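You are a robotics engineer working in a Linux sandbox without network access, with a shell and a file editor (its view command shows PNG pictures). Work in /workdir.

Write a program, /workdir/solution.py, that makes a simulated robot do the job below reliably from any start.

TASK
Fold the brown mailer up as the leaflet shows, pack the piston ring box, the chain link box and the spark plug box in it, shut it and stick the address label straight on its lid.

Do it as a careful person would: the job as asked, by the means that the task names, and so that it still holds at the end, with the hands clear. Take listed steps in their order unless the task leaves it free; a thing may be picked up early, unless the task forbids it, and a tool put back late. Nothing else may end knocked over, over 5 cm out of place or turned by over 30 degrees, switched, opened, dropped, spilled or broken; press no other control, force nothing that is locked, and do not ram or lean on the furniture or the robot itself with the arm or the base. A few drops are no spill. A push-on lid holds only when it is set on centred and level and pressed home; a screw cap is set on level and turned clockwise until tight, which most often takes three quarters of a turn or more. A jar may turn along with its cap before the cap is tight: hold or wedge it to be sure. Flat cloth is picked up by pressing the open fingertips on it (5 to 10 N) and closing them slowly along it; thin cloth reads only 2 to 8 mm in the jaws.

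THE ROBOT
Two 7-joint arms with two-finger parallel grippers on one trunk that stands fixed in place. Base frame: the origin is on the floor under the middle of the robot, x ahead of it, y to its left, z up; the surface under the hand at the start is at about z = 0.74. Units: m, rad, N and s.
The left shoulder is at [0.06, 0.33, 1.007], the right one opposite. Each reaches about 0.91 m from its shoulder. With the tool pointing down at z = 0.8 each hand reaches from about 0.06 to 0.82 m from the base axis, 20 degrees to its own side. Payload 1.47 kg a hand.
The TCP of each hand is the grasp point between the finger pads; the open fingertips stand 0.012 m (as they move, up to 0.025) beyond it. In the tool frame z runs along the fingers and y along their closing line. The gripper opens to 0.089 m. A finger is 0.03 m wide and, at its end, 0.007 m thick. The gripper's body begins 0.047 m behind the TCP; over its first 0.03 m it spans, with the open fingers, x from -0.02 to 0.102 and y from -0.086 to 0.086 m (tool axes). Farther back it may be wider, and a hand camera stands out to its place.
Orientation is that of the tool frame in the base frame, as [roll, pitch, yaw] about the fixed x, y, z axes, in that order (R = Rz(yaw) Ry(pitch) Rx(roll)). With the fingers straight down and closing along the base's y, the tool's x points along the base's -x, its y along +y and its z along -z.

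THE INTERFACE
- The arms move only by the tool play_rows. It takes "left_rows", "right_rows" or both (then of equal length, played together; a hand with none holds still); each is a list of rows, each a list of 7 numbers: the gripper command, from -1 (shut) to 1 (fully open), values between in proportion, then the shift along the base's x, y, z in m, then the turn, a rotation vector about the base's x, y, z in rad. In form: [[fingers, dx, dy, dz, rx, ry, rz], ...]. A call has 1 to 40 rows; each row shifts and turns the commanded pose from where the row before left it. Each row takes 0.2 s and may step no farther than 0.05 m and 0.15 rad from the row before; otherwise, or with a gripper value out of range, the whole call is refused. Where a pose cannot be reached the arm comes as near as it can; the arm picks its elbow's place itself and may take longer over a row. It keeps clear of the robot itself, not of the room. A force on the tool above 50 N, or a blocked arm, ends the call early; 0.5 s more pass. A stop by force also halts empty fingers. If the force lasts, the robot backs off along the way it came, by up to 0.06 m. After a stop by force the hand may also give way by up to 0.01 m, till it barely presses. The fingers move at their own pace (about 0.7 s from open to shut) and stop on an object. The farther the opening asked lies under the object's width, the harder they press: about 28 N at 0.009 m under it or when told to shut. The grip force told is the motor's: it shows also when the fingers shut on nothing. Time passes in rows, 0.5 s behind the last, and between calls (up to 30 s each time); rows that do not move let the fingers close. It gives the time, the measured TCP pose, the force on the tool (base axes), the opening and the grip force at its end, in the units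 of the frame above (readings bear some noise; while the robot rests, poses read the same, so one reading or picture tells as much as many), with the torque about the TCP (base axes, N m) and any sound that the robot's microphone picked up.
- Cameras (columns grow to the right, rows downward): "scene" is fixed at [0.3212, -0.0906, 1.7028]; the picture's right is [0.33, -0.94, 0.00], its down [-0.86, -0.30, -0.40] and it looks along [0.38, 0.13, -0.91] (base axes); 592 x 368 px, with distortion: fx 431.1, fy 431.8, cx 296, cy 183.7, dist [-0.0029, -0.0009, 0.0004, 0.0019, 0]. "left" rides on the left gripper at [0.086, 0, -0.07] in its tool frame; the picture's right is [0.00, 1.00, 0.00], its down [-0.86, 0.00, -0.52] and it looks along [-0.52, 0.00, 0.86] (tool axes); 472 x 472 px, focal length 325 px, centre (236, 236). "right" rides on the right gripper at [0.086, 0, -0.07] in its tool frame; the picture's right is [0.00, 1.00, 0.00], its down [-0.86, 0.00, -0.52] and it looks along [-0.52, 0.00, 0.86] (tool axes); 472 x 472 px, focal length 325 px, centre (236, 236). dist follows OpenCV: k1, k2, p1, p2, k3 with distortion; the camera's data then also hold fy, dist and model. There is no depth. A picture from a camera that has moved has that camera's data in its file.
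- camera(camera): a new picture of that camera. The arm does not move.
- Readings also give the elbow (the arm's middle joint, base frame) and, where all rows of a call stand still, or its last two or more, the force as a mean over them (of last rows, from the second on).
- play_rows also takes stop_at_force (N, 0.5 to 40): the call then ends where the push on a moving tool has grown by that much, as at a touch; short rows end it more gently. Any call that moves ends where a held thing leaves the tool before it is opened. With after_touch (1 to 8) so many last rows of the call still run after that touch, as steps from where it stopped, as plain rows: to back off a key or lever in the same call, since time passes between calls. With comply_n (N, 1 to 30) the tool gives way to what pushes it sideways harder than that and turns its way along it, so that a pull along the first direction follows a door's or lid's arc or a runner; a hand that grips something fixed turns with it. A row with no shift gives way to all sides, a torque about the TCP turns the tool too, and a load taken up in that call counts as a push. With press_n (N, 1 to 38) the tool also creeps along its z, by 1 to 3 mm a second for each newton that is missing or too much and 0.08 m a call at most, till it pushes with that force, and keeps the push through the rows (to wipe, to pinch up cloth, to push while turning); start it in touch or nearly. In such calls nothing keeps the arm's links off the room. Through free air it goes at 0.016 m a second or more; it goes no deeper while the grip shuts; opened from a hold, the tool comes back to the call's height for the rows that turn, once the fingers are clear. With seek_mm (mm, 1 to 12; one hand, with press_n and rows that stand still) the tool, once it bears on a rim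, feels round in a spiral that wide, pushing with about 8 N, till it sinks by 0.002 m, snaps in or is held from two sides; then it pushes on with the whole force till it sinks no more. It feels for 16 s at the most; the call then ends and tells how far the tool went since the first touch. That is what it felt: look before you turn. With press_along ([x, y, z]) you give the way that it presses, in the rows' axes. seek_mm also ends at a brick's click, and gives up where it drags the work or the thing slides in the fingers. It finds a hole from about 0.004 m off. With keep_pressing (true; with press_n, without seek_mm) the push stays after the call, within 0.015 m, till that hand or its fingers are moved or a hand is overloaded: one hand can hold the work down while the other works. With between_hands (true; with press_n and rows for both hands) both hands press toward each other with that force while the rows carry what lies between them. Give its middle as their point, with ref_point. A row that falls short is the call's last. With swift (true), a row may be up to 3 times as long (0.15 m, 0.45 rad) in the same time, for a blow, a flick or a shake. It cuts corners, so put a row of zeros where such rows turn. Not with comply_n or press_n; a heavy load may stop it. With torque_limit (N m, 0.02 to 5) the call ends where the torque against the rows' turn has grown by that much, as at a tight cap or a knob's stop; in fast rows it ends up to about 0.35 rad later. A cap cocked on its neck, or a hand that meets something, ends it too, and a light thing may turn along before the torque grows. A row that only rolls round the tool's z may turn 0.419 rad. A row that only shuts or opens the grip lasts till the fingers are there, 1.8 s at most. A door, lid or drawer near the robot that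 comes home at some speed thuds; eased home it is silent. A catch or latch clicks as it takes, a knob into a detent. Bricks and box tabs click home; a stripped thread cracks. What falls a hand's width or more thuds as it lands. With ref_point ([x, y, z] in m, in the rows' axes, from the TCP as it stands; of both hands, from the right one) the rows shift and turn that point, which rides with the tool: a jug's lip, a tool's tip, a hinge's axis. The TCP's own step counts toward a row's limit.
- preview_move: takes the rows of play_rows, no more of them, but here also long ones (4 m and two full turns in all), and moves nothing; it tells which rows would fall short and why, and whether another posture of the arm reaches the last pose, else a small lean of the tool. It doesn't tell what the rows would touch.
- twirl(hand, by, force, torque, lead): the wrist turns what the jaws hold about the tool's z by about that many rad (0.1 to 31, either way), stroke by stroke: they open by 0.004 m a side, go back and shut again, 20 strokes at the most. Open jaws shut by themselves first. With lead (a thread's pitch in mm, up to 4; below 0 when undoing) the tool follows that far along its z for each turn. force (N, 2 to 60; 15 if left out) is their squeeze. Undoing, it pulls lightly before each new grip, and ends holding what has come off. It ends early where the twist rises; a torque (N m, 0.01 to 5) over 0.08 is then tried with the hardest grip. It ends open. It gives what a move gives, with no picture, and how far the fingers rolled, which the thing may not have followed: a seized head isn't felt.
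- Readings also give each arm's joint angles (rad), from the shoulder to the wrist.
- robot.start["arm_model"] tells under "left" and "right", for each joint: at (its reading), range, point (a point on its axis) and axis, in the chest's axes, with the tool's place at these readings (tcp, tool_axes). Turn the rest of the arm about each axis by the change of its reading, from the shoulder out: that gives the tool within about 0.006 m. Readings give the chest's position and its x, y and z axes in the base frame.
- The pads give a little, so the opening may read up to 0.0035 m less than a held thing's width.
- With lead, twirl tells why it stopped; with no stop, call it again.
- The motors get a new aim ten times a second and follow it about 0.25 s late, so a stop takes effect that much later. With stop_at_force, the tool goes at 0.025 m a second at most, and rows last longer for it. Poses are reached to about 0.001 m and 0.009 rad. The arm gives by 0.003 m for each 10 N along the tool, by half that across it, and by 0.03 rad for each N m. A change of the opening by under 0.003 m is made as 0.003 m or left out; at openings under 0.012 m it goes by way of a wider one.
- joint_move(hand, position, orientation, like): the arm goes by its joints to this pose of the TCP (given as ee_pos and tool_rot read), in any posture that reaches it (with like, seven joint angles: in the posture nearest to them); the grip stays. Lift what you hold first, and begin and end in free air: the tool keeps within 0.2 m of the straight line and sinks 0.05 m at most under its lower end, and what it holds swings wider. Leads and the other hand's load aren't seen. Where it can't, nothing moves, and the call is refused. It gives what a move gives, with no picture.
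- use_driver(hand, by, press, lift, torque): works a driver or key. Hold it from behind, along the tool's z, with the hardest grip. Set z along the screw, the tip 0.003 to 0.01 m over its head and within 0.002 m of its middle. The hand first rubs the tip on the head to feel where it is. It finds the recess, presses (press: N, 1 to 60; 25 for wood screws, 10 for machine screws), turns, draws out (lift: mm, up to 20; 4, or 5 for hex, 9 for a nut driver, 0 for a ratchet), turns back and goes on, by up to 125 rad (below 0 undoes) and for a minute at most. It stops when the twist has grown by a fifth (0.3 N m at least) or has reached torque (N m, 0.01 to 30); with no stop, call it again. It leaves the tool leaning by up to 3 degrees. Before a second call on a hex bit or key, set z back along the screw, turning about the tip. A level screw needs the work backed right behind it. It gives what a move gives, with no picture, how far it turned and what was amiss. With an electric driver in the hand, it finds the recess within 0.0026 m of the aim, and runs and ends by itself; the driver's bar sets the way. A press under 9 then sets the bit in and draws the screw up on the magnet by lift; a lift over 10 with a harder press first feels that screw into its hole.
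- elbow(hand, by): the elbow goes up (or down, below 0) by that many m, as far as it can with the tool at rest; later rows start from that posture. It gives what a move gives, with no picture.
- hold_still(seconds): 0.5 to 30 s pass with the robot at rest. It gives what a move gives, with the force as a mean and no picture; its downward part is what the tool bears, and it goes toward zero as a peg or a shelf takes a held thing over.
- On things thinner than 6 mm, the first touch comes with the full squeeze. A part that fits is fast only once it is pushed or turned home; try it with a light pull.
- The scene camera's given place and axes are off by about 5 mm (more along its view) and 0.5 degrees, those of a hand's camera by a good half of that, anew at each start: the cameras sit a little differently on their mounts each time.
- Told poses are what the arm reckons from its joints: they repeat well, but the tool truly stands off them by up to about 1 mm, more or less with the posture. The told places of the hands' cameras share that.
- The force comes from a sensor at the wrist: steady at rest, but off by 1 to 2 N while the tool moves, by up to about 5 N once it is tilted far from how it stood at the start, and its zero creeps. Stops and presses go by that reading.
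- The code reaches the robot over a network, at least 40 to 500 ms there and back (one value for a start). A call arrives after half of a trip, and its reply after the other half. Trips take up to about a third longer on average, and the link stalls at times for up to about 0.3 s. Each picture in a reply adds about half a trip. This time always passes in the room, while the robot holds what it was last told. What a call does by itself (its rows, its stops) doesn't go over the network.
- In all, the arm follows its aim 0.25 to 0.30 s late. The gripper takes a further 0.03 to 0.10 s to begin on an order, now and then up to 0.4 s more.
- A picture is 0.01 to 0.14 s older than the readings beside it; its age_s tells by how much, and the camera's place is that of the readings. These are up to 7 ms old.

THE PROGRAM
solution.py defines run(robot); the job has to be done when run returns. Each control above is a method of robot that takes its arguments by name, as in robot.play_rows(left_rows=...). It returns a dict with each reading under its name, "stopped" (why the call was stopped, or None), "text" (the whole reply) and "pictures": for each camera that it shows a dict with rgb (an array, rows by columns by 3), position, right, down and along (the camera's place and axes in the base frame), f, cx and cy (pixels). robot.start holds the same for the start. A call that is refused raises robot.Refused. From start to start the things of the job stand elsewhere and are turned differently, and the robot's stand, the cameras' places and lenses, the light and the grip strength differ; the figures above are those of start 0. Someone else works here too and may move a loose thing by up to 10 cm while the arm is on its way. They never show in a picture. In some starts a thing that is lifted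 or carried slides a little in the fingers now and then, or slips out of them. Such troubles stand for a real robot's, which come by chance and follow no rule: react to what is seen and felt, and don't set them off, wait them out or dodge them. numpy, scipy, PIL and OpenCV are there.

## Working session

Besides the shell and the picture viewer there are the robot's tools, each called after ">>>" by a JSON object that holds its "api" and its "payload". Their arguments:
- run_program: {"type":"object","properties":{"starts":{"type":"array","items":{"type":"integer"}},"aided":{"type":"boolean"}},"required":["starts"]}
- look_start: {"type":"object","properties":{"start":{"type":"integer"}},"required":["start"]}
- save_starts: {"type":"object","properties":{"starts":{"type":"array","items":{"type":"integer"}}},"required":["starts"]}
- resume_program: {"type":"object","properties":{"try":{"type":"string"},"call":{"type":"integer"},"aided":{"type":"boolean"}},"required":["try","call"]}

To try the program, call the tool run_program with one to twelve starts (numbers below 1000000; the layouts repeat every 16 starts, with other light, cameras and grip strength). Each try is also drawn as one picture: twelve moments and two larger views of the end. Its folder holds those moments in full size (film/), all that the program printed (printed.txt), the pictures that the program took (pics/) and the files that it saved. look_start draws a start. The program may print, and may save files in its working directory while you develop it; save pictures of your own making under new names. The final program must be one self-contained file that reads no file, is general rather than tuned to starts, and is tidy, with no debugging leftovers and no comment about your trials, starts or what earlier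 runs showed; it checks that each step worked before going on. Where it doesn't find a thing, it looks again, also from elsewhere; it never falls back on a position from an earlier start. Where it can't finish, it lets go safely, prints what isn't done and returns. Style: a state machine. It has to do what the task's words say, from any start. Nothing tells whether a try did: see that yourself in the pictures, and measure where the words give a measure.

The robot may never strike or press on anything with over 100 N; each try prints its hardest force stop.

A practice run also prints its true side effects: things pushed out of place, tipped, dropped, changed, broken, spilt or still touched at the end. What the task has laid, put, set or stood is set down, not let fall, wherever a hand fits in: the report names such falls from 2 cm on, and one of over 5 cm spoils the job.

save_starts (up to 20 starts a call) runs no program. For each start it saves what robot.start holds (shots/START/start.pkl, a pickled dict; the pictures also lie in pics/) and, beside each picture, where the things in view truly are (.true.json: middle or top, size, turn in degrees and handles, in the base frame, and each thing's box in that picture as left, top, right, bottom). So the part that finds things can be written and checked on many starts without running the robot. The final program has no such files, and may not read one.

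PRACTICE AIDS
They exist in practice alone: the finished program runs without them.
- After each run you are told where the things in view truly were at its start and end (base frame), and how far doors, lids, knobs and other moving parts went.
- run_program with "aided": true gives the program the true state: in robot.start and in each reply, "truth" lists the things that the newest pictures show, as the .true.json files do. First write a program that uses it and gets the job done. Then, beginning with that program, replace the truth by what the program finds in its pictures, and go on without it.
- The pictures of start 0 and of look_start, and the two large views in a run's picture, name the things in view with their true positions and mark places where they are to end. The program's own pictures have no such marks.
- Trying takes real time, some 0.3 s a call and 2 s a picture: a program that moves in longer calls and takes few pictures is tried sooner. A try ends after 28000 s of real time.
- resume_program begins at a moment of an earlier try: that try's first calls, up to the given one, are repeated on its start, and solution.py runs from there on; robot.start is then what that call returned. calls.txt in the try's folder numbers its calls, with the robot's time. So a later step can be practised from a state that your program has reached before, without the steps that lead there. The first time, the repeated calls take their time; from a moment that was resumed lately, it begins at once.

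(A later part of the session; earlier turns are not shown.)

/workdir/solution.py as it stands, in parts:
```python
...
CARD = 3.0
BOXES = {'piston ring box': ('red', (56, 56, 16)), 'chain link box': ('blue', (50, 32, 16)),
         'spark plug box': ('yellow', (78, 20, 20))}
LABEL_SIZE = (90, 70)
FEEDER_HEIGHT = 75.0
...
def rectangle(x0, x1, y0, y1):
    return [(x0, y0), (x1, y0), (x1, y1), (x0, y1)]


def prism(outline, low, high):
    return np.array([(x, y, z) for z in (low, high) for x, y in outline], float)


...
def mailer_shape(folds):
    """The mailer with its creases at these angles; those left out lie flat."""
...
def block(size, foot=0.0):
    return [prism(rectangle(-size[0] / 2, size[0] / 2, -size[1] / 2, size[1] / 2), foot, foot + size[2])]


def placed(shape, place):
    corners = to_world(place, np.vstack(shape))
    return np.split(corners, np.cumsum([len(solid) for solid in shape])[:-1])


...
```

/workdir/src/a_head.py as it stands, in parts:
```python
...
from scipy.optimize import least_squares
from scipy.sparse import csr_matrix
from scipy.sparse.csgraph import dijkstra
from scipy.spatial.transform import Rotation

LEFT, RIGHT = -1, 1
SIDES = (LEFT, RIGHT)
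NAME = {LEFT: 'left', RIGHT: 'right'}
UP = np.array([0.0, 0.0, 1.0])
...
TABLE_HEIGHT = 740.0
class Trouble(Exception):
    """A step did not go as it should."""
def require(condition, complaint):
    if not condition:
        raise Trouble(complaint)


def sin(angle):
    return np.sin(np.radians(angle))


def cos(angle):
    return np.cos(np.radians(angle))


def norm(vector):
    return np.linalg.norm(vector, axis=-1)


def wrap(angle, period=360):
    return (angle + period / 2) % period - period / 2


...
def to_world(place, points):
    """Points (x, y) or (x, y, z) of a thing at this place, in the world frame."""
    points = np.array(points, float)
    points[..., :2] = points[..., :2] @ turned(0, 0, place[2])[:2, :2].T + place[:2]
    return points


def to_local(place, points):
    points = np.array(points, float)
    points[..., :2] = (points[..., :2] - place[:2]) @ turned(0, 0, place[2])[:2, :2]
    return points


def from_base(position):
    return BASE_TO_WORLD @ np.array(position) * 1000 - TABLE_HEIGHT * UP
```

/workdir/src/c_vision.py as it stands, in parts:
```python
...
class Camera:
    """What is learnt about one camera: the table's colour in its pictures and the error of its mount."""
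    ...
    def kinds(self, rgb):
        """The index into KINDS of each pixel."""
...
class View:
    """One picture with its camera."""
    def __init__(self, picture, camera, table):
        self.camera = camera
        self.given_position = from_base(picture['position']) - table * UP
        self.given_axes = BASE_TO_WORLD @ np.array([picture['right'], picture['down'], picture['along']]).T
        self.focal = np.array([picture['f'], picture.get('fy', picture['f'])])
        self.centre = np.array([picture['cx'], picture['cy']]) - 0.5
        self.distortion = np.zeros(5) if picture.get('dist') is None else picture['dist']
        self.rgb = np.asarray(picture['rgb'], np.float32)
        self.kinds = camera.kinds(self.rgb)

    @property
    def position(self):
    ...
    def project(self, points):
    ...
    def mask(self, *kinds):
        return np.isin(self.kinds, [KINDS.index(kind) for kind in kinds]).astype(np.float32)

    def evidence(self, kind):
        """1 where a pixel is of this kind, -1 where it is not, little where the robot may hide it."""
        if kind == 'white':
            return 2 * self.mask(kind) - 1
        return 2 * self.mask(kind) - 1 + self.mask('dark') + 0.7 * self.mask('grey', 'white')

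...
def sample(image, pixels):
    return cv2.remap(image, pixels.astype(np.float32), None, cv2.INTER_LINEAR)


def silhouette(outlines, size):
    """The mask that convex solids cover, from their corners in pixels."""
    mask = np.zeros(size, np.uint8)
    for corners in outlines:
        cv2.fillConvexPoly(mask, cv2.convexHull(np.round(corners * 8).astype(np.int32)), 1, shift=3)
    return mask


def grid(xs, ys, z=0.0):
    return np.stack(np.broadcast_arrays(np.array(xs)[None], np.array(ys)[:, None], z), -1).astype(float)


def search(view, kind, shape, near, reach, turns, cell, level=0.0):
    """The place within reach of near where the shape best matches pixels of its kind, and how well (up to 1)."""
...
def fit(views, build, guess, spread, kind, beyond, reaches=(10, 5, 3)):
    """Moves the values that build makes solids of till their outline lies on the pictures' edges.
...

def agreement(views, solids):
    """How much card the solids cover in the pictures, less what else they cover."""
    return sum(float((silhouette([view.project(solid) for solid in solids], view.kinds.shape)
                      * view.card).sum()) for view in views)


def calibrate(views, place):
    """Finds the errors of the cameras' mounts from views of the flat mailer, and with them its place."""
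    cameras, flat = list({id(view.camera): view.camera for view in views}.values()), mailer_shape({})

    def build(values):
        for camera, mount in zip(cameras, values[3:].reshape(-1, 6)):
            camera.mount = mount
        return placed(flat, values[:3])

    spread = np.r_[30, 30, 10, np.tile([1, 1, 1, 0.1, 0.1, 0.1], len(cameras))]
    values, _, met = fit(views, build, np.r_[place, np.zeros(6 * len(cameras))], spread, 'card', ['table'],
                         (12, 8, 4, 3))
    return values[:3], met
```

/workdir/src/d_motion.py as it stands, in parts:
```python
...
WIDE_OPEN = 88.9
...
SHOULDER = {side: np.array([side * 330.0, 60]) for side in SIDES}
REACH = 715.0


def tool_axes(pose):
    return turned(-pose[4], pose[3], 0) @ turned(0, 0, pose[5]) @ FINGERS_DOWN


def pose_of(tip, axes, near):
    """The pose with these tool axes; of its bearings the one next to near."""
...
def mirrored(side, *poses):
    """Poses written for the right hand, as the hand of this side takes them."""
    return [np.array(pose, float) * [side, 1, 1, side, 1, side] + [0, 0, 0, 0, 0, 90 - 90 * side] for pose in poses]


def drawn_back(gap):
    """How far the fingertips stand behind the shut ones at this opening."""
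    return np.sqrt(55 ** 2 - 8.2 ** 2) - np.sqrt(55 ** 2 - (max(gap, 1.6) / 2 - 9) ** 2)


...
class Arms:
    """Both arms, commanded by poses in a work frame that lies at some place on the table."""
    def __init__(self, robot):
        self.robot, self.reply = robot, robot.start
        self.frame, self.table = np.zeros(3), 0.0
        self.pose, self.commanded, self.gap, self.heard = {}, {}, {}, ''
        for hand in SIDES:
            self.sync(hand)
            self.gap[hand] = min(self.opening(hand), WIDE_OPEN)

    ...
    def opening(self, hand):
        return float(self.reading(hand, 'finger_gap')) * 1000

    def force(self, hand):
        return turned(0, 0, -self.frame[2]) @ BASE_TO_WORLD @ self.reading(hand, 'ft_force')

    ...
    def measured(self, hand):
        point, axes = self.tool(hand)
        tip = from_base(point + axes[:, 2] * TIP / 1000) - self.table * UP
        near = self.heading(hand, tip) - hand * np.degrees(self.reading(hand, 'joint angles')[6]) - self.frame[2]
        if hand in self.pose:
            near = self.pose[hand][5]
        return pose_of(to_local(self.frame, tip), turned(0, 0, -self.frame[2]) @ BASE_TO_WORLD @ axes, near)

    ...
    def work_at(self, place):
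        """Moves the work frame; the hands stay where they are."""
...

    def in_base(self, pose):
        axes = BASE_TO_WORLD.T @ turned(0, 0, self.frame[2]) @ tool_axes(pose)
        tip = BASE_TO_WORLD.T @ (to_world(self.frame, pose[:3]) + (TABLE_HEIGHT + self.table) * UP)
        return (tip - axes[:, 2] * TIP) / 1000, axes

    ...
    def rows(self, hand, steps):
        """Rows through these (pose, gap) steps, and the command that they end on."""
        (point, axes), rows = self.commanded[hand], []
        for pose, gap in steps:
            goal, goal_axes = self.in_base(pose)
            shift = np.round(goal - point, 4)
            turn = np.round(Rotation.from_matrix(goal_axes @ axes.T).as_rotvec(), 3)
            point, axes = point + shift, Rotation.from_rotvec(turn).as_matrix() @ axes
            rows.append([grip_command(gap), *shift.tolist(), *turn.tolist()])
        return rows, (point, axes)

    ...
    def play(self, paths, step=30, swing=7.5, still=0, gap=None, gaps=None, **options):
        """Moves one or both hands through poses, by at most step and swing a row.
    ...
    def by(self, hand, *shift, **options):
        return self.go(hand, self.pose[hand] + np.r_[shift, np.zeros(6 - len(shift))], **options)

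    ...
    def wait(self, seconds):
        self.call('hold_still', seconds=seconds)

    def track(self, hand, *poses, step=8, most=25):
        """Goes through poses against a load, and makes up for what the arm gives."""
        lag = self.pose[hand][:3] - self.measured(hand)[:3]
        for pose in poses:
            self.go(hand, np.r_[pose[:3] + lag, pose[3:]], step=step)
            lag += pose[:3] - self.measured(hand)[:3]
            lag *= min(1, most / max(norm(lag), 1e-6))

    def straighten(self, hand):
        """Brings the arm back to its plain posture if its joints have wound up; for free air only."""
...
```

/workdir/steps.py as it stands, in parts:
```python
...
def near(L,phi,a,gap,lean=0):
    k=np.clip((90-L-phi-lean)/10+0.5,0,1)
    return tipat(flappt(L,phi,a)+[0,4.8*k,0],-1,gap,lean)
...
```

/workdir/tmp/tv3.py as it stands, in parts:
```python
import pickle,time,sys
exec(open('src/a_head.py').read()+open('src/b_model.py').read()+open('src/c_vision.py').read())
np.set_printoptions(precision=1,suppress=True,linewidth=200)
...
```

```bash
cd /workdir && python3 - <<'E'
s=open('src/c_vision.py').read()
s=s.replace("""        self.kinds = camera.kinds(self.rgb)
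""","""        self.kinds = camera.kinds(self.rgb)
        self.card = self.evidence('card')
""")
a=s.index('def agreement'); b=s.index('def calibrate')
s=s[:a]+'''def agreement(views, solids):
    """How many pixels of card the solids cover in the pictures, less the others that they cover."""
    corners, cuts = np.vstack(solids), np.cumsum([len(solid) for solid in solids])[:-1]
    return sum(float(view.card[silhouette(np.split(view.project(corners), cuts), view.card.shape) > 0].sum())
               for view in views)


def fit_mailer(views, place, folds, free, reaches=(10, 5, 3)):
    """The mailer's place and the angles of its free creases, and whether the pictures pin the place down."""
    def build(values):
        return placed(mailer_shape({**folds, **dict(zip(free, values[3:]))}), values[:3])

    values, unsure, met = fit(views, build, np.r_[place, [folds[name] for name in free]],
                              np.r_[20, 20, 10, [1.5] * len(free)], 'card', ['table'], reaches)
    return values[:3], {**folds, **dict(zip(free, values[3:]))}, met > 0.55 and unsure[:3].max() < 0.8


def scan_folds(views, place, folds, ranges):
    """Tries each crease through its range; an angle leaves the expected one only where the pictures say so."""
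    expected, folds = folds, dict(folds)
    for step in (6, 2):
        for name, (low, high) in ranges.items():
            angles = np.arange(low, high + 1, step) if step == 6 else folds[name] + np.arange(-14, 15, step)
            folds[name] = max([folds[name], *angles], key=lambda angle: agreement(
                views, placed(mailer_shape({**folds, name: angle}), place)) - 4 * abs(angle - expected[name]))
    return folds


'''+s[b:]+'''
class Ground:
    """A map of the table top: where its front edge runs, and how far each spot is from things that stand on it."""

    CELL = 5.0
    XS, YS = np.arange(-700, 701, CELL), np.arange(130, 1101, CELL)

    def __init__(self, views, movable, label):
        spots = grid(self.XS, self.YS)
        bare = np.max([sample(view.mask('table'), view.project(spots)) for view in views], 0) > 0.5
        free = bare | (cv2.dilate(self.cover(movable), np.ones((7, 7))) > 0)
        bare = ndimage.binary_opening(bare, iterations=2)[:, abs(self.XS) < 350]
        self.edge = float(np.percentile(self.YS[bare.argmax(0)[bare.any(0)]], 25))
        free[(self.YS > 165) & (self.YS < self.edge + 15)] = True
        free = ndimage.binary_closing(free, iterations=2)
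        free &= self.cover(placed([prism(rectangle(-60, 60, -35, 107), 0, 1)], label)) == 0
        self.distance = ((ndimage.distance_transform_edt(free) - ndimage.distance_transform_edt(~free))
                         * self.CELL).astype(np.float32)

    def cells(self, points):
        return (np.asarray(points)[..., :2] - [self.XS[0], self.YS[0]]) / self.CELL

    def cover(self, solids):
        return silhouette([self.cells(solid) for solid in solids], (len(self.YS), len(self.XS)))

    def room(self, points, distance=None):
        """How far these points are from what stands on the table, or from what another map shows."""
        distance = self.distance if distance is None else distance
        column, row = np.moveaxis(np.round(self.cells(points)).astype(int), -1, 0)
        return distance[np.clip(row, 0, len(self.YS) - 1), np.clip(column, 0, len(self.XS) - 1)]

    def distances(self, solids):
        """A map of the distance from these solids."""
        return ndimage.distance_transform_edt(self.cover(solids) == 0) * self.CELL

'''
open('src/c_vision.py','w').write(s)

s=open('src/d_motion.py').read()
s=s.replace("REACH = 715.0\n","")
s=s.replace("self.frame, self.table = np.zeros(3), 0.0","self.frame, self.table = np.zeros(3), dict.fromkeys(SIDES, 0.0)")
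s=s.replace("- self.table * UP\n        near","- self.table[hand] * UP\n        near")
s=s.replace("def in_base(self, pose):","def in_base(self, hand, pose):").replace("(TABLE_HEIGHT + self.table)","(TABLE_HEIGHT + self.table[hand])").replace("self.in_base(pose)","self.in_base(hand, pose)")
s+='''    def spare_reach(self, hand, pose):
        """By how much the arm could reach farther out than this pose; 293 mm lie between fingertips and wrist."""
        wrist = to_world(self.frame, np.array(pose[:3]) - 293 * tool_axes(pose)[:, 2])
        return 68 + np.sqrt(max(645 ** 2 - (wrist[2] - 267) ** 2, 0)) - norm(wrist[:2] - SHOULDER[hand])

    def pulled_in(self, hand, pose):
        """The pose, moved toward the shoulder as far as it is out of reach."""
        pose = np.array(pose, float)
        out = pose[:2] - to_local(self.frame, SHOULDER[hand])
        pose[:2] += out / norm(out) * min(self.spare_reach(hand, pose) - 5, 0)
        return pose

    def note_table(self, hand, height):
        """The fingertips rest on something this high above the table: corrects the table's height."""
        error = self.measured(hand)[2] - height
        self.table[hand] += error
        self.pose[hand][2] -= error

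    def press(self, spots, force, sideways=(0, 0)):
        """Sets shut fingertips on the flat card, at (x, y, lean, lean, bearing) for each hand, and presses."""
        wanted, on = np.r_[sideways, force], {}
        for hand, spot in spots.items():
            axes = tool_axes(np.r_[0, spot])
            on[hand] = np.r_[spot[:2], CARD + 15 * abs(axes[2, 0]) + 4.8 * abs(axes[2, 1]), spot[2:]]
        self.play({hand: [pose + np.r_[20 * UP, 0, 0, 0]] for hand, pose in on.items()}, gap=0)
        self.play({hand: [pose + np.r_[5 * UP, 0, 0, 0]] for hand, pose in on.items()}, step=10, still=1)
        idle = {hand: self.force(hand) for hand in on}
        self.play({hand: [pose - np.r_[0.7 * self.give(hand, pose) @ wanted, 0, 0, 0]] for hand, pose in on.items()},
                  step=3, still=1)
        for _ in range(8):
            excess = {hand: self.force(hand) - idle[hand] - wanted for hand in on}
            if max(abs(error).max() for error in excess.values()) < 2.5:
                break
            self.play({hand: [self.pose[hand] + np.r_[np.clip(error * [0.7, 0.7, 0.4], -6, 6), 0, 0, 0]]
                       for hand, error in excess.items()}, step=5, still=1)
        require(all(abs(self.measured(hand)[2] - on[hand][2]) < 4 for hand in on), 'a fingertip is not on the card')

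    def ease_off(self, hands, height):
        """Takes the load off pressing fingertips where they stand, then lifts them."""
        self.play({hand: [np.r_[self.measured(hand)[:3] + UP, self.pose[hand][3:]]] for hand in hands}, step=4)
        self.play({hand: [self.pose[hand] + np.r_[height * UP, 0, 0, 0]] for hand in hands}, step=20)

    def pry(self, hand, edge, push, bearing, radius, force, angles, inward=None, tilt=0):
        """Lifts a flat panel: the side of the fingertip bears on its edge, and swings up about its crease.

        push is the way in which it bears, inward the way to the crease, radius the distance to it.
        """
        edge, push, inward = (np.r_[vector, 0.0] for vector in (edge, push, push if inward is None else inward))
        give, correction = self.give(hand, edge), np.zeros(3)

        def load(angle):
            return -force * (push + (push @ inward) * (inward * (cos(angle) - 1) - UP * sin(angle)))

        def pose(angle):
            tip = edge + radius * ((1 - cos(angle)) * inward + sin(angle) * UP) - 15 * push
            tip += correction - give @ load(angle)
            return [*tip[:2], min(tip[2] - 0.5, 1.3 * radius * sin(angle) - 0.3), tilt * angle / angles[-1], 0, bearing]

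        def bearing_force(angle):
            felt, swing = self.force(hand) - idle, inward * sin(angle) + UP * cos(angle)
            error = felt - load(angle)
            change = 0.8 * give @ (error - (error @ swing) * swing)
            correction[:] += change * min(1, 4 / max(norm(change), 1e-6))
            return felt @ load(angle) / force

        before = (edge - 23 * push)[:2]
        self.go(hand, [*before, 14, 0, 0, bearing], gap=0)
        self.go(hand, [*before, 4, 0, 0, bearing], step=8, still=1)
        idle = self.force(hand)
        self.go(hand, [*before, -2.5, 0, 0, bearing], step=2, still=1)
        if (self.force(hand) - idle)[2] > 1.5:
            self.note_table(hand, 0)
        self.go(hand, [*before, -0.3, 0, 0, bearing], [*(edge - 17 * push)[:2], -0.8, 0, 0, bearing], pose(0),
                step=3, still=1)
        for attempt in range(6):
            if bearing_force(0) > 0.8 * force:
                break
            require(attempt < 5, 'the fingertip does not meet the edge')
            correction[2] = 0
            self.go(hand, pose(0), step=3, still=1)
        for start, end in zip(angles, angles[1:]):
            count = int(np.radians(end - start) * radius / 3.5) + 2
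            self.go(hand, *[pose(angle) for angle in np.linspace(start, end, count)], step=5)
            if bearing_force(end) < 0.25 * force:
                return start
        return angles[-1]

'''
open('src/d_motion.py','w').write(s)
s=open('src/a_head.py').read()
s=s.replace("from scipy.sparse import csr_matrix\nfrom scipy.sparse.csgraph import dijkstra\n","")
open('src/a_head.py','w').write(s)
E
cat > src/e_plan.py <<'E'

# Planning

def at_places(places, points):
    """The points of a thing at each of many places."""
    places = np.asarray(places, float)[..., None, :]
    x, y = np.asarray(points, float)[:, :2].T
    c, s = cos(places[..., 2]), sin(places[..., 2])
    return np.stack([places[..., 0] + c * x - s * y, places[..., 1] + s * x + c * y], -1)


def shortfall(room, wanted):
    return np.maximum(wanted - room, 0).max(-1)


def mailer_rim():
    """Points along the outline of the flat mailer."""
    half = np.array([(0, -116), (112, -114), (137, -99), (137, -56), (223, -48), (223, 48), (137, 56), (133, 195),
                     (75, 220), (75, 265), (55, 278), (0, 278)], float)
    half = np.vstack([np.linspace(a, b, int(norm(b - a) / 30) + 1, endpoint=False) for a, b in zip(half, half[1:])])
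    return np.vstack([half, half * [-1, 1]])


RIM = mailer_rim()
HAND_ROOM = np.array([(side * x, y) for side in SIDES for x, y in (
    (265, -50), (265, 0), (265, 60), (250, 110), (215, 145), (170, 145))] + [(-110, 260), (-125, 300)], float)


def working_place(ground):
    """Where the flat mailer lies best for folding: square to the robot, in reach, with room for the hands."""
    places = grid(np.arange(-120, 121, 5), ground.edge + np.arange(50, 240, 5)).reshape(-1, 3)
    far_edge = at_places(places, [(-100, 232)])[:, 0]
    cost = (abs(places[:, 0]) * 0.3 + abs(places[:, 1] - 450) * 0.5
            + 5 * shortfall(ground.room(at_places(places, RIM)), 20)
            + 2 * shortfall(ground.room(at_places(places, HAND_ROOM)), 10)
            + 5 * np.maximum(norm(far_edge - SHOULDER[LEFT]) - 708, 0)
            + 40 * (abs(places[:, 1] - 118 - ground.edge) < 16))
    return places[np.argmin(cost)]


def slide_route(ground, start, goal):
    """A way from start to goal, straight or by one stop, on which the flat mailer keeps off other things."""
    stops = np.vstack([grid(np.arange(-200, 201, 20), ground.edge + np.arange(50, 260, 20), turn).reshape(-1, 3)
                       for turn in np.linspace(start[2], goal[2], 4)] + [goal])
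    part = np.linspace(0.1, 1, 10)[:, None, None]
    places = np.concatenate([start + part * (stops - start), stops + part * (goal - stops)])
    length = norm((stops - start) * [1, 1, 2]) + norm((goal - stops) * [1, 1, 2])
    cost = shortfall(ground.room(at_places(places, RIM)), 14).sum(0) + 0.1 * length
    cost[-1] -= 12
    stop = stops[np.argmin(cost)]
    return [goal] if np.array_equal(stop, goal) else [stop, goal]


def drag_spots(ground, folds, start, end):
    """Two spots on panels that lie flat, where the fingertips can press all the way from start to end."""
    spots = [(side * x, 0) for side in SIDES if ('outer', side) not in folds for x in (122, 190)]
    spots += [(side * 35, 0) for side in SIDES]
    if not folds:
        spots += [(x, y) for x in (-50, 0, 50) for y in (-85, 85, 170, 245)]
    ways = at_places(np.linspace(start, end, 4), spots).transpose(1, 0, 2)

    def cost(pair):
        left, right = ways[list(pair)]
        return (np.maximum(230 - (right - left)[:, 0], 0).max() + 0.2 * abs(norm(right - left)[0] - 260)
                + 3 * shortfall(ground.room(np.vstack([left, right])), 70)
                + 10 * shortfall(np.r_[left[:, 1], right[:, 1]] - ground.edge, 25)
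                + 10 * shortfall(-norm(np.vstack([left - SHOULDER[LEFT], right - SHOULDER[RIGHT]])), -690))

    best = min(((i, j) for i in range(len(spots)) for j in range(len(spots)) if i != j), key=cost)
    return {side: np.array(spots[index], float) for side, index in zip(SIDES, best)}

E
cat > src/f_job.py <<'E'

# The job

HOME = [175, 10, 250, 0, 0, 0]
ASIDE = [600, 290, 340, 0, 0, 0]
PACKING = {'piston ring box': ((-24, 20), (0, 90)), 'chain link box': ((36, 22), (90,)),
           'spark plug box': ((0, -25), (0,))}
LABEL_ON_LID = (20, 0)
LID_TOP = 64.5
CARRY = 95


def lid_axes(angle):
    """Axes of the lid at this angle: across it, from its crease to the flap, and inward."""
    return np.array([[1, 0, 0], [0, -sin(angle), cos(angle)], [0, -cos(angle), -sin(angle)]]).T


def on_lid(angle, across, along, inward):
    return np.array([0, 54, 64.7]) + lid_axes(angle) @ [across, along, inward]


def on_flap(lid, flap, along):
    """A point on the tuck flap's outer face."""
    return on_lid(lid, 15, 104.4, 0) + lid_axes(lid + flap) @ [0, along, -CARD / 2]


def flap_grip(lid, flap, drawn=19):
    """The pose of the right hand that holds the tuck flap from its end."""
    axes = lid_axes(lid + flap)
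    return pose_of(on_lid(lid, 28, 104.4, 0) + drawn * axes[:, 1], axes[:, [0, 2, 1]] * [1, 1, -1], 0)


def one_finger_at(point, finger, gap, lean):
    """The pose with open jaws along y whose near (-1) or far (1) fingertip is at this point."""
    tip = (point - finger * gap / 2 * np.array([0, cos(lean), -sin(lean)])
           - drawn_back(gap) * np.array([0, sin(lean), cos(lean)]))
    return np.r_[tip, 0, lean, 0]


def wing_push(angle, lean, off=0):
    """The pose in which a corner of the right fingertip holds the right wing of the upright lid at this angle."""
    behind = lid_axes(0) @ [sin(angle), 0, -cos(angle)]
    axes = tool_axes([0, 0, 0, 35, lean, 0])
    corner = np.clip(behind @ axes[:, :2] / 0.2, -1, 1) * [15, 4.8]
    return np.r_[on_lid(0, 79.5 + 38 * cos(angle), 56, 38 * sin(angle)) + behind * (CARD / 2 + off)
                 + axes[:, :2] @ corner, 35, lean, 0]


class Job:
    """The state machine: each state is a method that does one step, checks it and names the next state."""

    ATTEMPTS = 4

    def __init__(self, robot):
        self.robot, self.arms = robot, Arms(robot)
        self.cameras = {name: Camera() for name in ('scene', 'left', 'right')}
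        self.place = self.goal = self.label = self.ground = None
        self.folds, self.fixed, self.boxes, self.packed = {}, set(), {}, set()
        self.side = RIGHT

    # Looking

    def view(self, hand=None):
        name = NAME.get(hand, 'scene')
        table = self.arms.table.get(hand, np.mean(list(self.arms.table.values())))
        return View(self.robot.camera(camera=name)['pictures'][name], self.cameras[name], table)

    def step_aside(self):
        arms, frame = self.arms, self.arms.frame
        arms.work_at((0, 0, 0))
        arms.play({hand: [np.r_[arms.pose[hand][:2], max(arms.pose[hand][2], 280), arms.pose[hand][3:]],
                          *mirrored(hand, ASIDE)] for hand in SIDES}, step=45)
        arms.work_at(frame)

    def find(self, what, kind, shape, turns, cell, level=0.0):
        """Looks over the whole table for a thing: from above, and failing that with each hand from several spots."""
        self.step_aside()
        place, score = search(self.view(), kind, shape, np.array([0, 560.0]), 500, turns, cell, level)
        for hand in SIDES:
            for spot in ((330, 450), (250, 680), (0, 560)):
                if score < 0.65:
                    self.arms.work_at((0, 0, 0))
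                    self.arms.go(hand, self.arms.pulled_in(hand, *mirrored(hand, [*spot, 300, 0, 0, 0])), still=1)
                    place, score = search(self.view(hand), kind, shape, self.arms.pose[hand][:2], 300, turns, cell, level)
                    self.step_aside()
        require(score >= 0.65, f'the {what} is nowhere to be seen')
        return place

    def find_box(self, name):
        colour, size = BOXES[name]
        self.boxes[name] = self.find(name, colour, block(size), np.arange(-90, 90, 10), 3, size[2] / 2)

    def find_label(self):
        self.label = self.find('address label', 'white', block((*LABEL_SIZE, 0), FEEDER_HEIGHT),
                               np.arange(-90, 90, 10), 3, FEEDER_HEIGHT)

    def see(self, hand, kind, shape, near, reach, beyond, level):
        """The exact place of a small thing under a hand's camera, or None."""
        view = self.view(hand)
        place, score = search(view, kind, shape, near, reach, near[2] + np.arange(-90, 90, 6), 2, level)
        if score < 0.6:
            return None
        place, unsure, met = fit([view], lambda values: placed(shape, values), place, [10, 10, 10], kind, beyond,
                                 (6, 4, 3))
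        return place if met > 0.35 and unsure[:2].max() < 1.5 else None

    def home(self, *hands):
        """Lifts the hands to their spots high up beside the mailer, from where their cameras see it whole."""
        arms = self.arms
        arms.work_at((*self.place[:2], np.clip(self.place[2], -20, 20)))
        goals = {hand: arms.pulled_in(hand, *mirrored(hand, HOME)) for hand in hands or SIDES}
        arms.play({hand: [np.r_[arms.pose[hand][:2], max(arms.pose[hand][2], 150), arms.pose[hand][3:]],
                          np.r_[goal[:5], arms.pose[hand][5]], goal] for hand, goal in goals.items()}, step=45, still=1)
        for hand in goals:
            arms.straighten(hand)
        arms.work_at(self.place)

    def look(self, *hands, loose=None):
        """Finds the mailer's place and angles anew. loose gives ranges for creases that may stand anywhere."""
        free = [name for name in self.folds if name not in self.fixed]
        for attempt in range(3):
            views = [self.view(hand) for hand in hands or SIDES]
            if attempt:
                views.append(self.view())
            folds, shape = self.folds, mailer_shape(self.folds)
            found, _ = search(views[0], 'card', shape, self.place, 140, self.place[2] + np.arange(-33, 34, 3), 4)
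            place = max((fit_mailer(views, guess, folds, [])[0] for guess in (self.place, found)),
                        key=lambda place: agreement(views, placed(shape, place)))
            if loose:
                folds = scan_folds(views, place, folds, loose)
            place, folds, sure = fit_mailer(views, place, folds, free)
            if sure:
                moved = max(norm(place[:2] - self.place[:2]), 2 * abs(place[2] - self.place[2]))
                self.place, self.folds = place, folds
                self.arms.work_at(place)
                return moved
            self.arms.play({hand: [self.arms.pose[hand] + [0, -50, 25, 0, 0, 0]] for hand in hands or SIDES}, still=1)
        raise Trouble('the mailer is not seen as it should be')

    def review(self, **ranges):
        self.home()
        self.look(loose=ranges)

    def hold_down(self, hand, spot, force, sideways=(0, 0)):
        """One hand pins the mailer's floor down; then the other one looks where it has come to lie."""
        for _ in range(3):
            over, = mirrored(hand, [*spot[:2], 130, *spot[2:]])
            self.arms.go(hand, np.r_[self.arms.pose[hand][:5], over[5]], over, step=45, gap=0, still=1)
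            if self.look(-hand) > 6:
                self.home()
                continue
            self.arms.press({hand: np.delete(over, 2)}, force, sideways)
            if self.look(-hand) < 6:
                return
            self.arms.ease_off([hand], 120)
            self.home()
        raise Trouble('the mailer does not stay in its place')

    def let_up(self, hand):
        self.arms.ease_off([hand], 110)
        self.home()

    # Getting ready

    def survey(self):
        arms, flat = self.arms, mailer_shape({})
        self.place = self.find('mailer', 'card', flat, np.arange(-180, 180, 5), 6)
        arms.work_at((0, 0, 0))
        views, middle = [self.view()], to_world(self.place, (0, 50))
        for hand in SIDES:
            arms.go(hand, *mirrored(hand, [hand * self.place[0], self.place[1], 200, 0, 0, 0]), step=45, gap=0)
            arms.by(hand, 0, 0, -170, step=45)
            require(arms.by(hand, 0, 0, -50, step=2.5, stop_at_force=4), 'the table is not felt')
            arms.note_table(hand, CARD)
            arms.by(hand, 0, 0, 240, step=45)
            for bearing, lean, out in ((0, 0, 70), (90, 25, 10), (270, 0, 70)):
                pose, = mirrored(hand, [0, 0, 270, -lean * cos(bearing), -lean * sin(bearing), bearing])
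                pose[:2] = middle + out * np.array([cos(pose[5]), sin(pose[5])])
                arms.go(hand, arms.pulled_in(hand, pose), step=45, still=1)
                views.append(self.view(hand))
            self.step_aside()
        places = np.array([search(view, 'card', flat, self.place, 60, self.place[2] + np.arange(-8, 9, 2), 4)[0]
                           for view in views[1:]])
        require(np.ptp(places[:, :2], axis=0).max() < 30, 'the mailer was moved while it was being measured')
        self.place, met = calibrate(views, np.median(places, 0))
        require(met > 0.7, 'the pictures of the mailer do not agree')
        for name in BOXES:
            self.find_box(name)
        self.find_label()
        things = [solid for name, place in self.boxes.items() for solid in placed(block(BOXES[name][1]), place)]
        self.ground = Ground(views, things + placed(flat, self.place), self.label)
        self.goal = working_place(self.ground)
        return 'clear_table'

    def swept(self):
        """A map of the distance from all that the flat mailer passes over, and that the fingertips work in."""
        stops = [self.place, *slide_route(self.ground, self.place, self.goal)]
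        places = np.vstack([np.linspace(start, end, 12) for start, end in zip(stops, stops[1:])])
        work = [prism(rectangle(-255, 255, -25, 25), 0, 1), prism(rectangle(-190, 190, -115, 190), 0, 1),
                prism(rectangle(-120, 0, 0, 250), 0, 1)]
        return self.ground.distances([solid for place in places for solid in placed(mailer_shape({}), place)]
                                     + placed(work, self.goal))

    def clear_table(self):
        swept = self.swept()
        in_the_way = [name for name, place in self.boxes.items()
                      if self.ground.room(placed(block(BOXES[name][1]), place)[0], swept).min() < 12]
        if not in_the_way:
            return 'square_up'
        self.park(in_the_way[0], swept)
        return 'clear_table'

    def square_up(self):
        """Drags the mailer to its working place with a fingertip of each hand."""
        arms = self.arms
        for stroke in range(10):
            self.review()
            if (abs(self.place - self.goal) < [10, 8, 2.5]).all():
                return 'front_wall'
            way = slide_route(self.ground, self.place, self.goal)[0] - self.place
            way /= np.ceil(max(abs(way[2]) / 45, norm(way[:2]) / 200))
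            spots = drag_spots(self.ground, self.folds, self.place, self.place + way)
            bearings = {hand: 90 - 90 * hand - way[2] / 2 for hand in SIDES}
            arms.work_at((0, 0, 0))
            tips = {hand: to_world(self.place, spot) for hand, spot in spots.items()}
            arms.play({hand: [arms.pulled_in(hand, [*tips[hand], 130, 0, 0, bearings[hand]])] for hand in SIDES}, gap=0)
            arms.press({hand: [*tips[hand], 0, 0, bearings[hand]] for hand in SIDES}, 14)
            places = np.linspace(self.place, self.place + way, 7)[1:]
            arms.play({hand: [arms.pose[hand] + np.r_[to_world(place, spots[hand]) - tips[hand], 0, 0, 0,
                                                      place[2] - self.place[2]] for place in places]
                       for hand in SIDES}, step=5)
            arms.ease_off(SIDES, 30)
            self.place = self.place + 0.9 * way
        raise Trouble('the mailer does not come to lie square')

    # Carrying boxes

    def grips(self, name, place, closings, others):
        """Ways for the left hand to hold a box at this place, as (cost, pose, width), in the world frame."""
        size, ways = BOXES[name][1], []
        for closing in closings:
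            width = size[closing % 180 // 90]
            for bearing in place[2] + closing + np.array([-90, 90]):
                heading = self.arms.heading(LEFT, place)
                bearing = heading + wrap(bearing - heading)
                inward = -np.sign(cos(bearing - heading)) * np.array([cos(bearing), sin(bearing)])
                for lean in (0, 8, 16, 24):
                    pose = np.r_[place[:2], 40, lean * inward, bearing]
                    if self.arms.spare_reach(LEFT, pose) > 0:
                        break
                else:
                    continue
                pose[2] = size[2] - 8 + 8 * sin(lean)
                pose[:3] += drawn_back(width) * tool_axes(pose)[:, 2]
                spread = min(width + 20, WIDE_OPEN) / 2
                fingers = to_world((*place[:2], bearing), [(x, side * (spread + y)) for side in SIDES
                                                           for x in (-15, 0, 15) for y in (0, 10)])
                body = to_world((*place[:2], bearing), [(0, -80), (0, 80), (-50, 0), (70, 0), (105, 0)])
                cost = (5 * shortfall(np.minimum(self.ground.room(fingers), self.ground.room(fingers, others)), 6)
                        + 0.5 * shortfall(np.minimum(self.ground.room(body), self.ground.room(body, self.tall())), 20)
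                        + 3 * max(abs(bearing - heading) - 160, 0) + lean + 0.1 * width)
                ways.append((cost, pose, width))
        return sorted(ways, key=lambda way: way[0])

    def tall(self):
        """A map of the distance from the mailer once it stands up."""
        standing = [prism(rectangle(-135, 135, -56, 135), 0, 1)]
        return self.ground.distances(placed(standing, self.place if self.folds else (0, 2000, 0)))

    def others(self, name):
        """A map of the distance from the other boxes."""
        return self.ground.distances([solid for other, place in self.boxes.items() if other != name
                                      for solid in placed(block(BOXES[other][1]), place)])

    def pick(self, name, closings):
        """Takes a box with the left hand, and gives the grip as it stands to the box: its pose, and the width."""
        arms, (colour, size) = self.arms, BOXES[name]
        for _ in range(5):
            arms.work_at((0, 0, 0))
            ways = self.grips(name, self.boxes[name], closings, self.others(name))
            require(ways, f'the {name} is out of reach')
            _, pose, width = ways[0]
            over = arms.pulled_in(LEFT, np.r_[pose[:2], CARRY, pose[3:]])
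            high = 250 if norm(arms.pose[LEFT][:2] - over[:2]) > 60 else CARRY
            arms.go(LEFT, arms.pulled_in(LEFT, np.r_[arms.pose[LEFT][:2], high, arms.pose[LEFT][3:]]),
                    arms.pulled_in(LEFT, np.r_[over[:2], high, over[3:]]), over, step=45, still=1,
                    gap=min(width + 20, WIDE_OPEN))
            place = self.see(LEFT, colour, block(size), self.boxes[name], 130, ['table', 'card'], size[2] / 2)
            if place is None:
                self.find_box(name)
                continue
            place[2] = self.boxes[name][2] + wrap(place[2] - self.boxes[name][2], 90 if size[0] == size[1] else 180)
            moved, self.boxes[name] = norm(place[:2] - self.boxes[name][:2]), place
            _, pose, width = min(self.grips(name, place, closings, self.others(name)) or [(0, pose, width)],
                                 key=lambda way: way[0] + abs(way[1][5] - over[5]))
            if moved > 25:
                continue
            arms.go(LEFT, np.r_[pose[:2], 40, pose[3:]], gap=min(width + 20, WIDE_OPEN), still=1)
            blocked = arms.go(LEFT, pose, step=5, stop_at_force=8)
            if not blocked and abs(arms.grip(LEFT, width - 7) - width) < 4:
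                arms.go(LEFT, np.r_[pose[:2], 40, pose[3:]], step=12, still=1)
                if abs(arms.opening(LEFT) - width) < 4:
                    return np.r_[to_local(place, pose[:3]), to_world((0, 0, -place[2]), pose[3:5]),
                                 pose[5] - place[2]], width
            arms.grip(LEFT, min(width + 20, WIDE_OPEN))
            arms.go(LEFT, over, step=20)
        raise Trouble(f'the {name} cannot be picked up')

    def set_down(self, pose, width):
        """Lowers the held box from above the pose till it stands, and lets go."""
        arms = self.arms
        arms.go(LEFT, pose + np.r_[14 * UP, 0, 0, 0], step=20, still=1)
        require(abs(arms.opening(LEFT) - width) < 4, 'a box has slipped out of the jaws')
        arms.go(LEFT, pose - np.r_[2 * UP, 0, 0, 0], step=2, stop_at_force=3)
        arms.grip(LEFT, width + 7)
        arms.by(LEFT, 0, 0, 30, step=12)

    def park(self, name, swept):
        """Moves a box to a spot that is out of the way and from where it can be packed."""
        arms, ground, others = self.arms, self.ground, self.others(name)
        grip, width = self.pick(name, (0, 90))
        corners, turn = block(BOXES[name][1])[0], wrap(-90 - grip[5] + 90, 90) - 90
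        places = np.vstack([grid(np.arange(-450, -100, 10), np.arange(ground.edge + 50, 780, 10), turn + 90 * quarter)
                            .reshape(-1, 3) for quarter in range(4)])
        spots = at_places(places, corners)
        cost = (5 * shortfall(ground.room(spots, swept), 20) + 2 * shortfall(ground.room(spots), 35)
                + 3 * shortfall(ground.room(spots, others), 38) + 0.05 * norm(places[:, :2] - self.boxes[name][:2])
                + 3 * np.maximum(norm(places[:, :2] - SHOULDER[LEFT]) - 695, 0)
                + 3 * np.maximum(abs(places[:, 2] + grip[5] - 90) - 150, 0))
        best = np.argsort(cost)[:60]
        place = places[min(best, key=lambda index: cost[index] + min(
            [way[0] for way in self.grips(name, places[index], PACKING[name][1], others)] + [500]))]
        pose = np.r_[to_world(place, grip[:3]), to_world((0, 0, place[2]), grip[3:5]), grip[5] + place[2]]
        arms.go(LEFT, arms.pulled_in(LEFT, np.r_[arms.pose[LEFT][:2], 45, arms.pose[LEFT][3:]]),
                arms.pulled_in(LEFT, np.r_[pose[:2], 45, pose[3:]]), step=25)
        self.boxes[name] = place
        self.set_down(pose, width)
        arms.go(LEFT, arms.pulled_in(LEFT, np.r_[pose[:2], CARRY, pose[3:]]))

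E
cat > src/g_fold.py <<'E'
    # Folding

    def front_wall(self):
        arms = self.arms

        def at(y, z):
            return [40, y - 15, z, 0, 0, 270]

        self.hold_down(LEFT, (-20, 36, 25, 10, 0), 32, (0, 5))
        arms.go(RIGHT, [175, -100, 200, 0, 0, 270], at(-124, 90), step=45)
        if self.folds.get('front', 0) < 18:
            arms.pry(RIGHT, (40, -116), (0, 1), 270, 62, 13, (0, 10, 22, 40, 60))
            arms.go(RIGHT, at(-124, arms.pose[RIGHT][2]), step=15)
        arms.go(RIGHT, at(-124, 1), step=12)
        arms.go(RIGHT, at(-106, 1), at(-101, 12), at(-91, 24), at(-58, 30), at(-25, 38), at(-18, 30), at(-15, 21),
                step=7)
        arms.wait(10)
        arms.go(RIGHT, at(-30, 38), at(-75, 40), at(-75, 90), [120, -75, 120, 0, 0, 270], step=20)
        self.folds.update({'front': 87, ('front ear', LEFT): -10, ('front ear', RIGHT): -10})
        self.let_up(LEFT)
        self.look(loose={'front': (0, 110)})
        require(self.folds['front'] > 78, 'the front wall does not stand')
        return 'back_wall'

    def back_wall(self):
        arms = self.arms

        def left(*poses):
            return mirrored(LEFT, *poses)

        def face(radius, angle, lean=35):
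            return [30, 54 + radius * cos(angle) + 1.5 * sin(angle) + 4.8 * cos(lean),
                    1.5 + radius * sin(angle) - 1.5 * cos(angle) - 4.8 * sin(lean), 0, lean, 0]

        self.hold_down(RIGHT, (0, -20, 0, -18, 270), 24)
        arms.go(LEFT, *left([150, 150, 150, 0, 0, 70], [103, 232, 60, 0, 0, 70]))
        lifted = arms.pry(LEFT, (-93, 210), (0.345, -0.939), 110, 157, 5.7, (0, 5, 12, 20, 30, 42), (0, -1), -10)
        require(lifted == 42, 'the lid has slipped off the fingertip')
        arms.go(LEFT, *left([97, 188, 90, 12, 0, 70]), step=5)
        arms.go(LEFT, *left([95, 160, 110, 16, 0, 60], [95, 122, 124, 18, 0, 40], [92, 80, 124, 14, 8, 15],
                            [80, 50, 115, 8, 15, 0], [50, 52, 85, 0, 28, 0], face(52, 97)), step=10)
        arms.track(LEFT, *left(*[face(52, angle) for angle in (107, 117, 127, 137, 145, 150, 150)]))
        arms.wait(10)
        arms.go(LEFT, *left(face(52, 135), face(52, 110), face(50, 90, 40), face(50, 70, 45)), step=6)
        arms.go(LEFT, *left([150, 130, 90, 20, 40, 0], [200, 100, 130, 10, 10, 0]), step=15)
        self.folds.update({'back': 86, 'lid': -25, 'tuck': 0, ('back ear', LEFT): -14, ('back ear', RIGHT): -14,
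                           ('wing', LEFT): 0, ('wing', RIGHT): 0})
        self.let_up(RIGHT)
        self.look(loose={'back': (0, 110), 'lid': (-60, 40)})
        require(self.folds['back'] > 75, 'the back wall does not stand')
        return 'ears'

    def hold_for_side(self):
        self.hold_down(-self.side, (35, -3, 8, 0, 0), 28)

    def ears(self):
        arms, side = self.arms, self.side

        def go(*poses, step):
            arms.go(side, *mirrored(side, *poses), step=step)

        self.hold_for_side()
        go([230, 10, 200, 0, 0, 180], [210, 96, 100, 40, 0, 180], step=40)
        go([175, 96, 55, 45, 0, 180], [134, 96, 24, 48, 0, 180], step=20)
        go([128, 60, 22, 45, 0, 180], [130, 38, 19, 35, 0, 200], [124, 22, 16, 27, 0, 225], [102, 20, 13, 22, 0, 250],
           step=8)
        go([84, 20, 12, 20, -4, 262], [66, 20, 12, 15, -8, 262], [61, 23, 12, 15, -8, 262], step=6)
        arms.wait(8)
        go([68, 14, 12, 15, -8, 262], [84, 6, 12, 18, -4, 262], [110, 0, 14, 18, 0, 262], [135, -10, 18, 15, 0, 262],
           step=10)
        go([170, -30, 25, 12, 0, 262], [170, -98, 25, 12, 0, 262], [126, -98, 13, 12, 0, 262], step=20)
        go([126, -60, 13, 12, 0, 262], [124, -35, 13, 14, 0, 262], [118, -22, 13, 16, 0, 262], [100, -20, 13, 18, 0, 262],
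           step=8)
        go([84, -20, 12, 16, 4, 262], [66, -20, 12, 14, 8, 262], [61, -23, 12, 12, 8, 262], step=6)
        arms.wait(8)
        go([68, -16, 12, 12, 6, 262], [84, -14, 12, 14, 2, 262], [110, -14, 14, 15, 0, 262], [135, -10, 20, 15, 0, 262],
           step=10)
        self.folds.update({('front ear', side): 90, ('back ear', side): 90})
        self.home(side)
        self.look(side, loose={(name, side): (-20, 120) for name in ('front ear', 'back ear')})
        require(min(self.folds[name, side] for name in ('front ear', 'back ear')) > 65, 'an ear stands out')
        return 'side_wall'

    def side_wall(self):
        """Creases the inner wall, then lifts the outer one."""
        arms, side = self.arms, self.side

        def push(*spots, step):
            arms.go(side, *mirrored(side, *[[x + 15, 0, z, lean, 0, 180] for x, z, lean in spots]), step=step)

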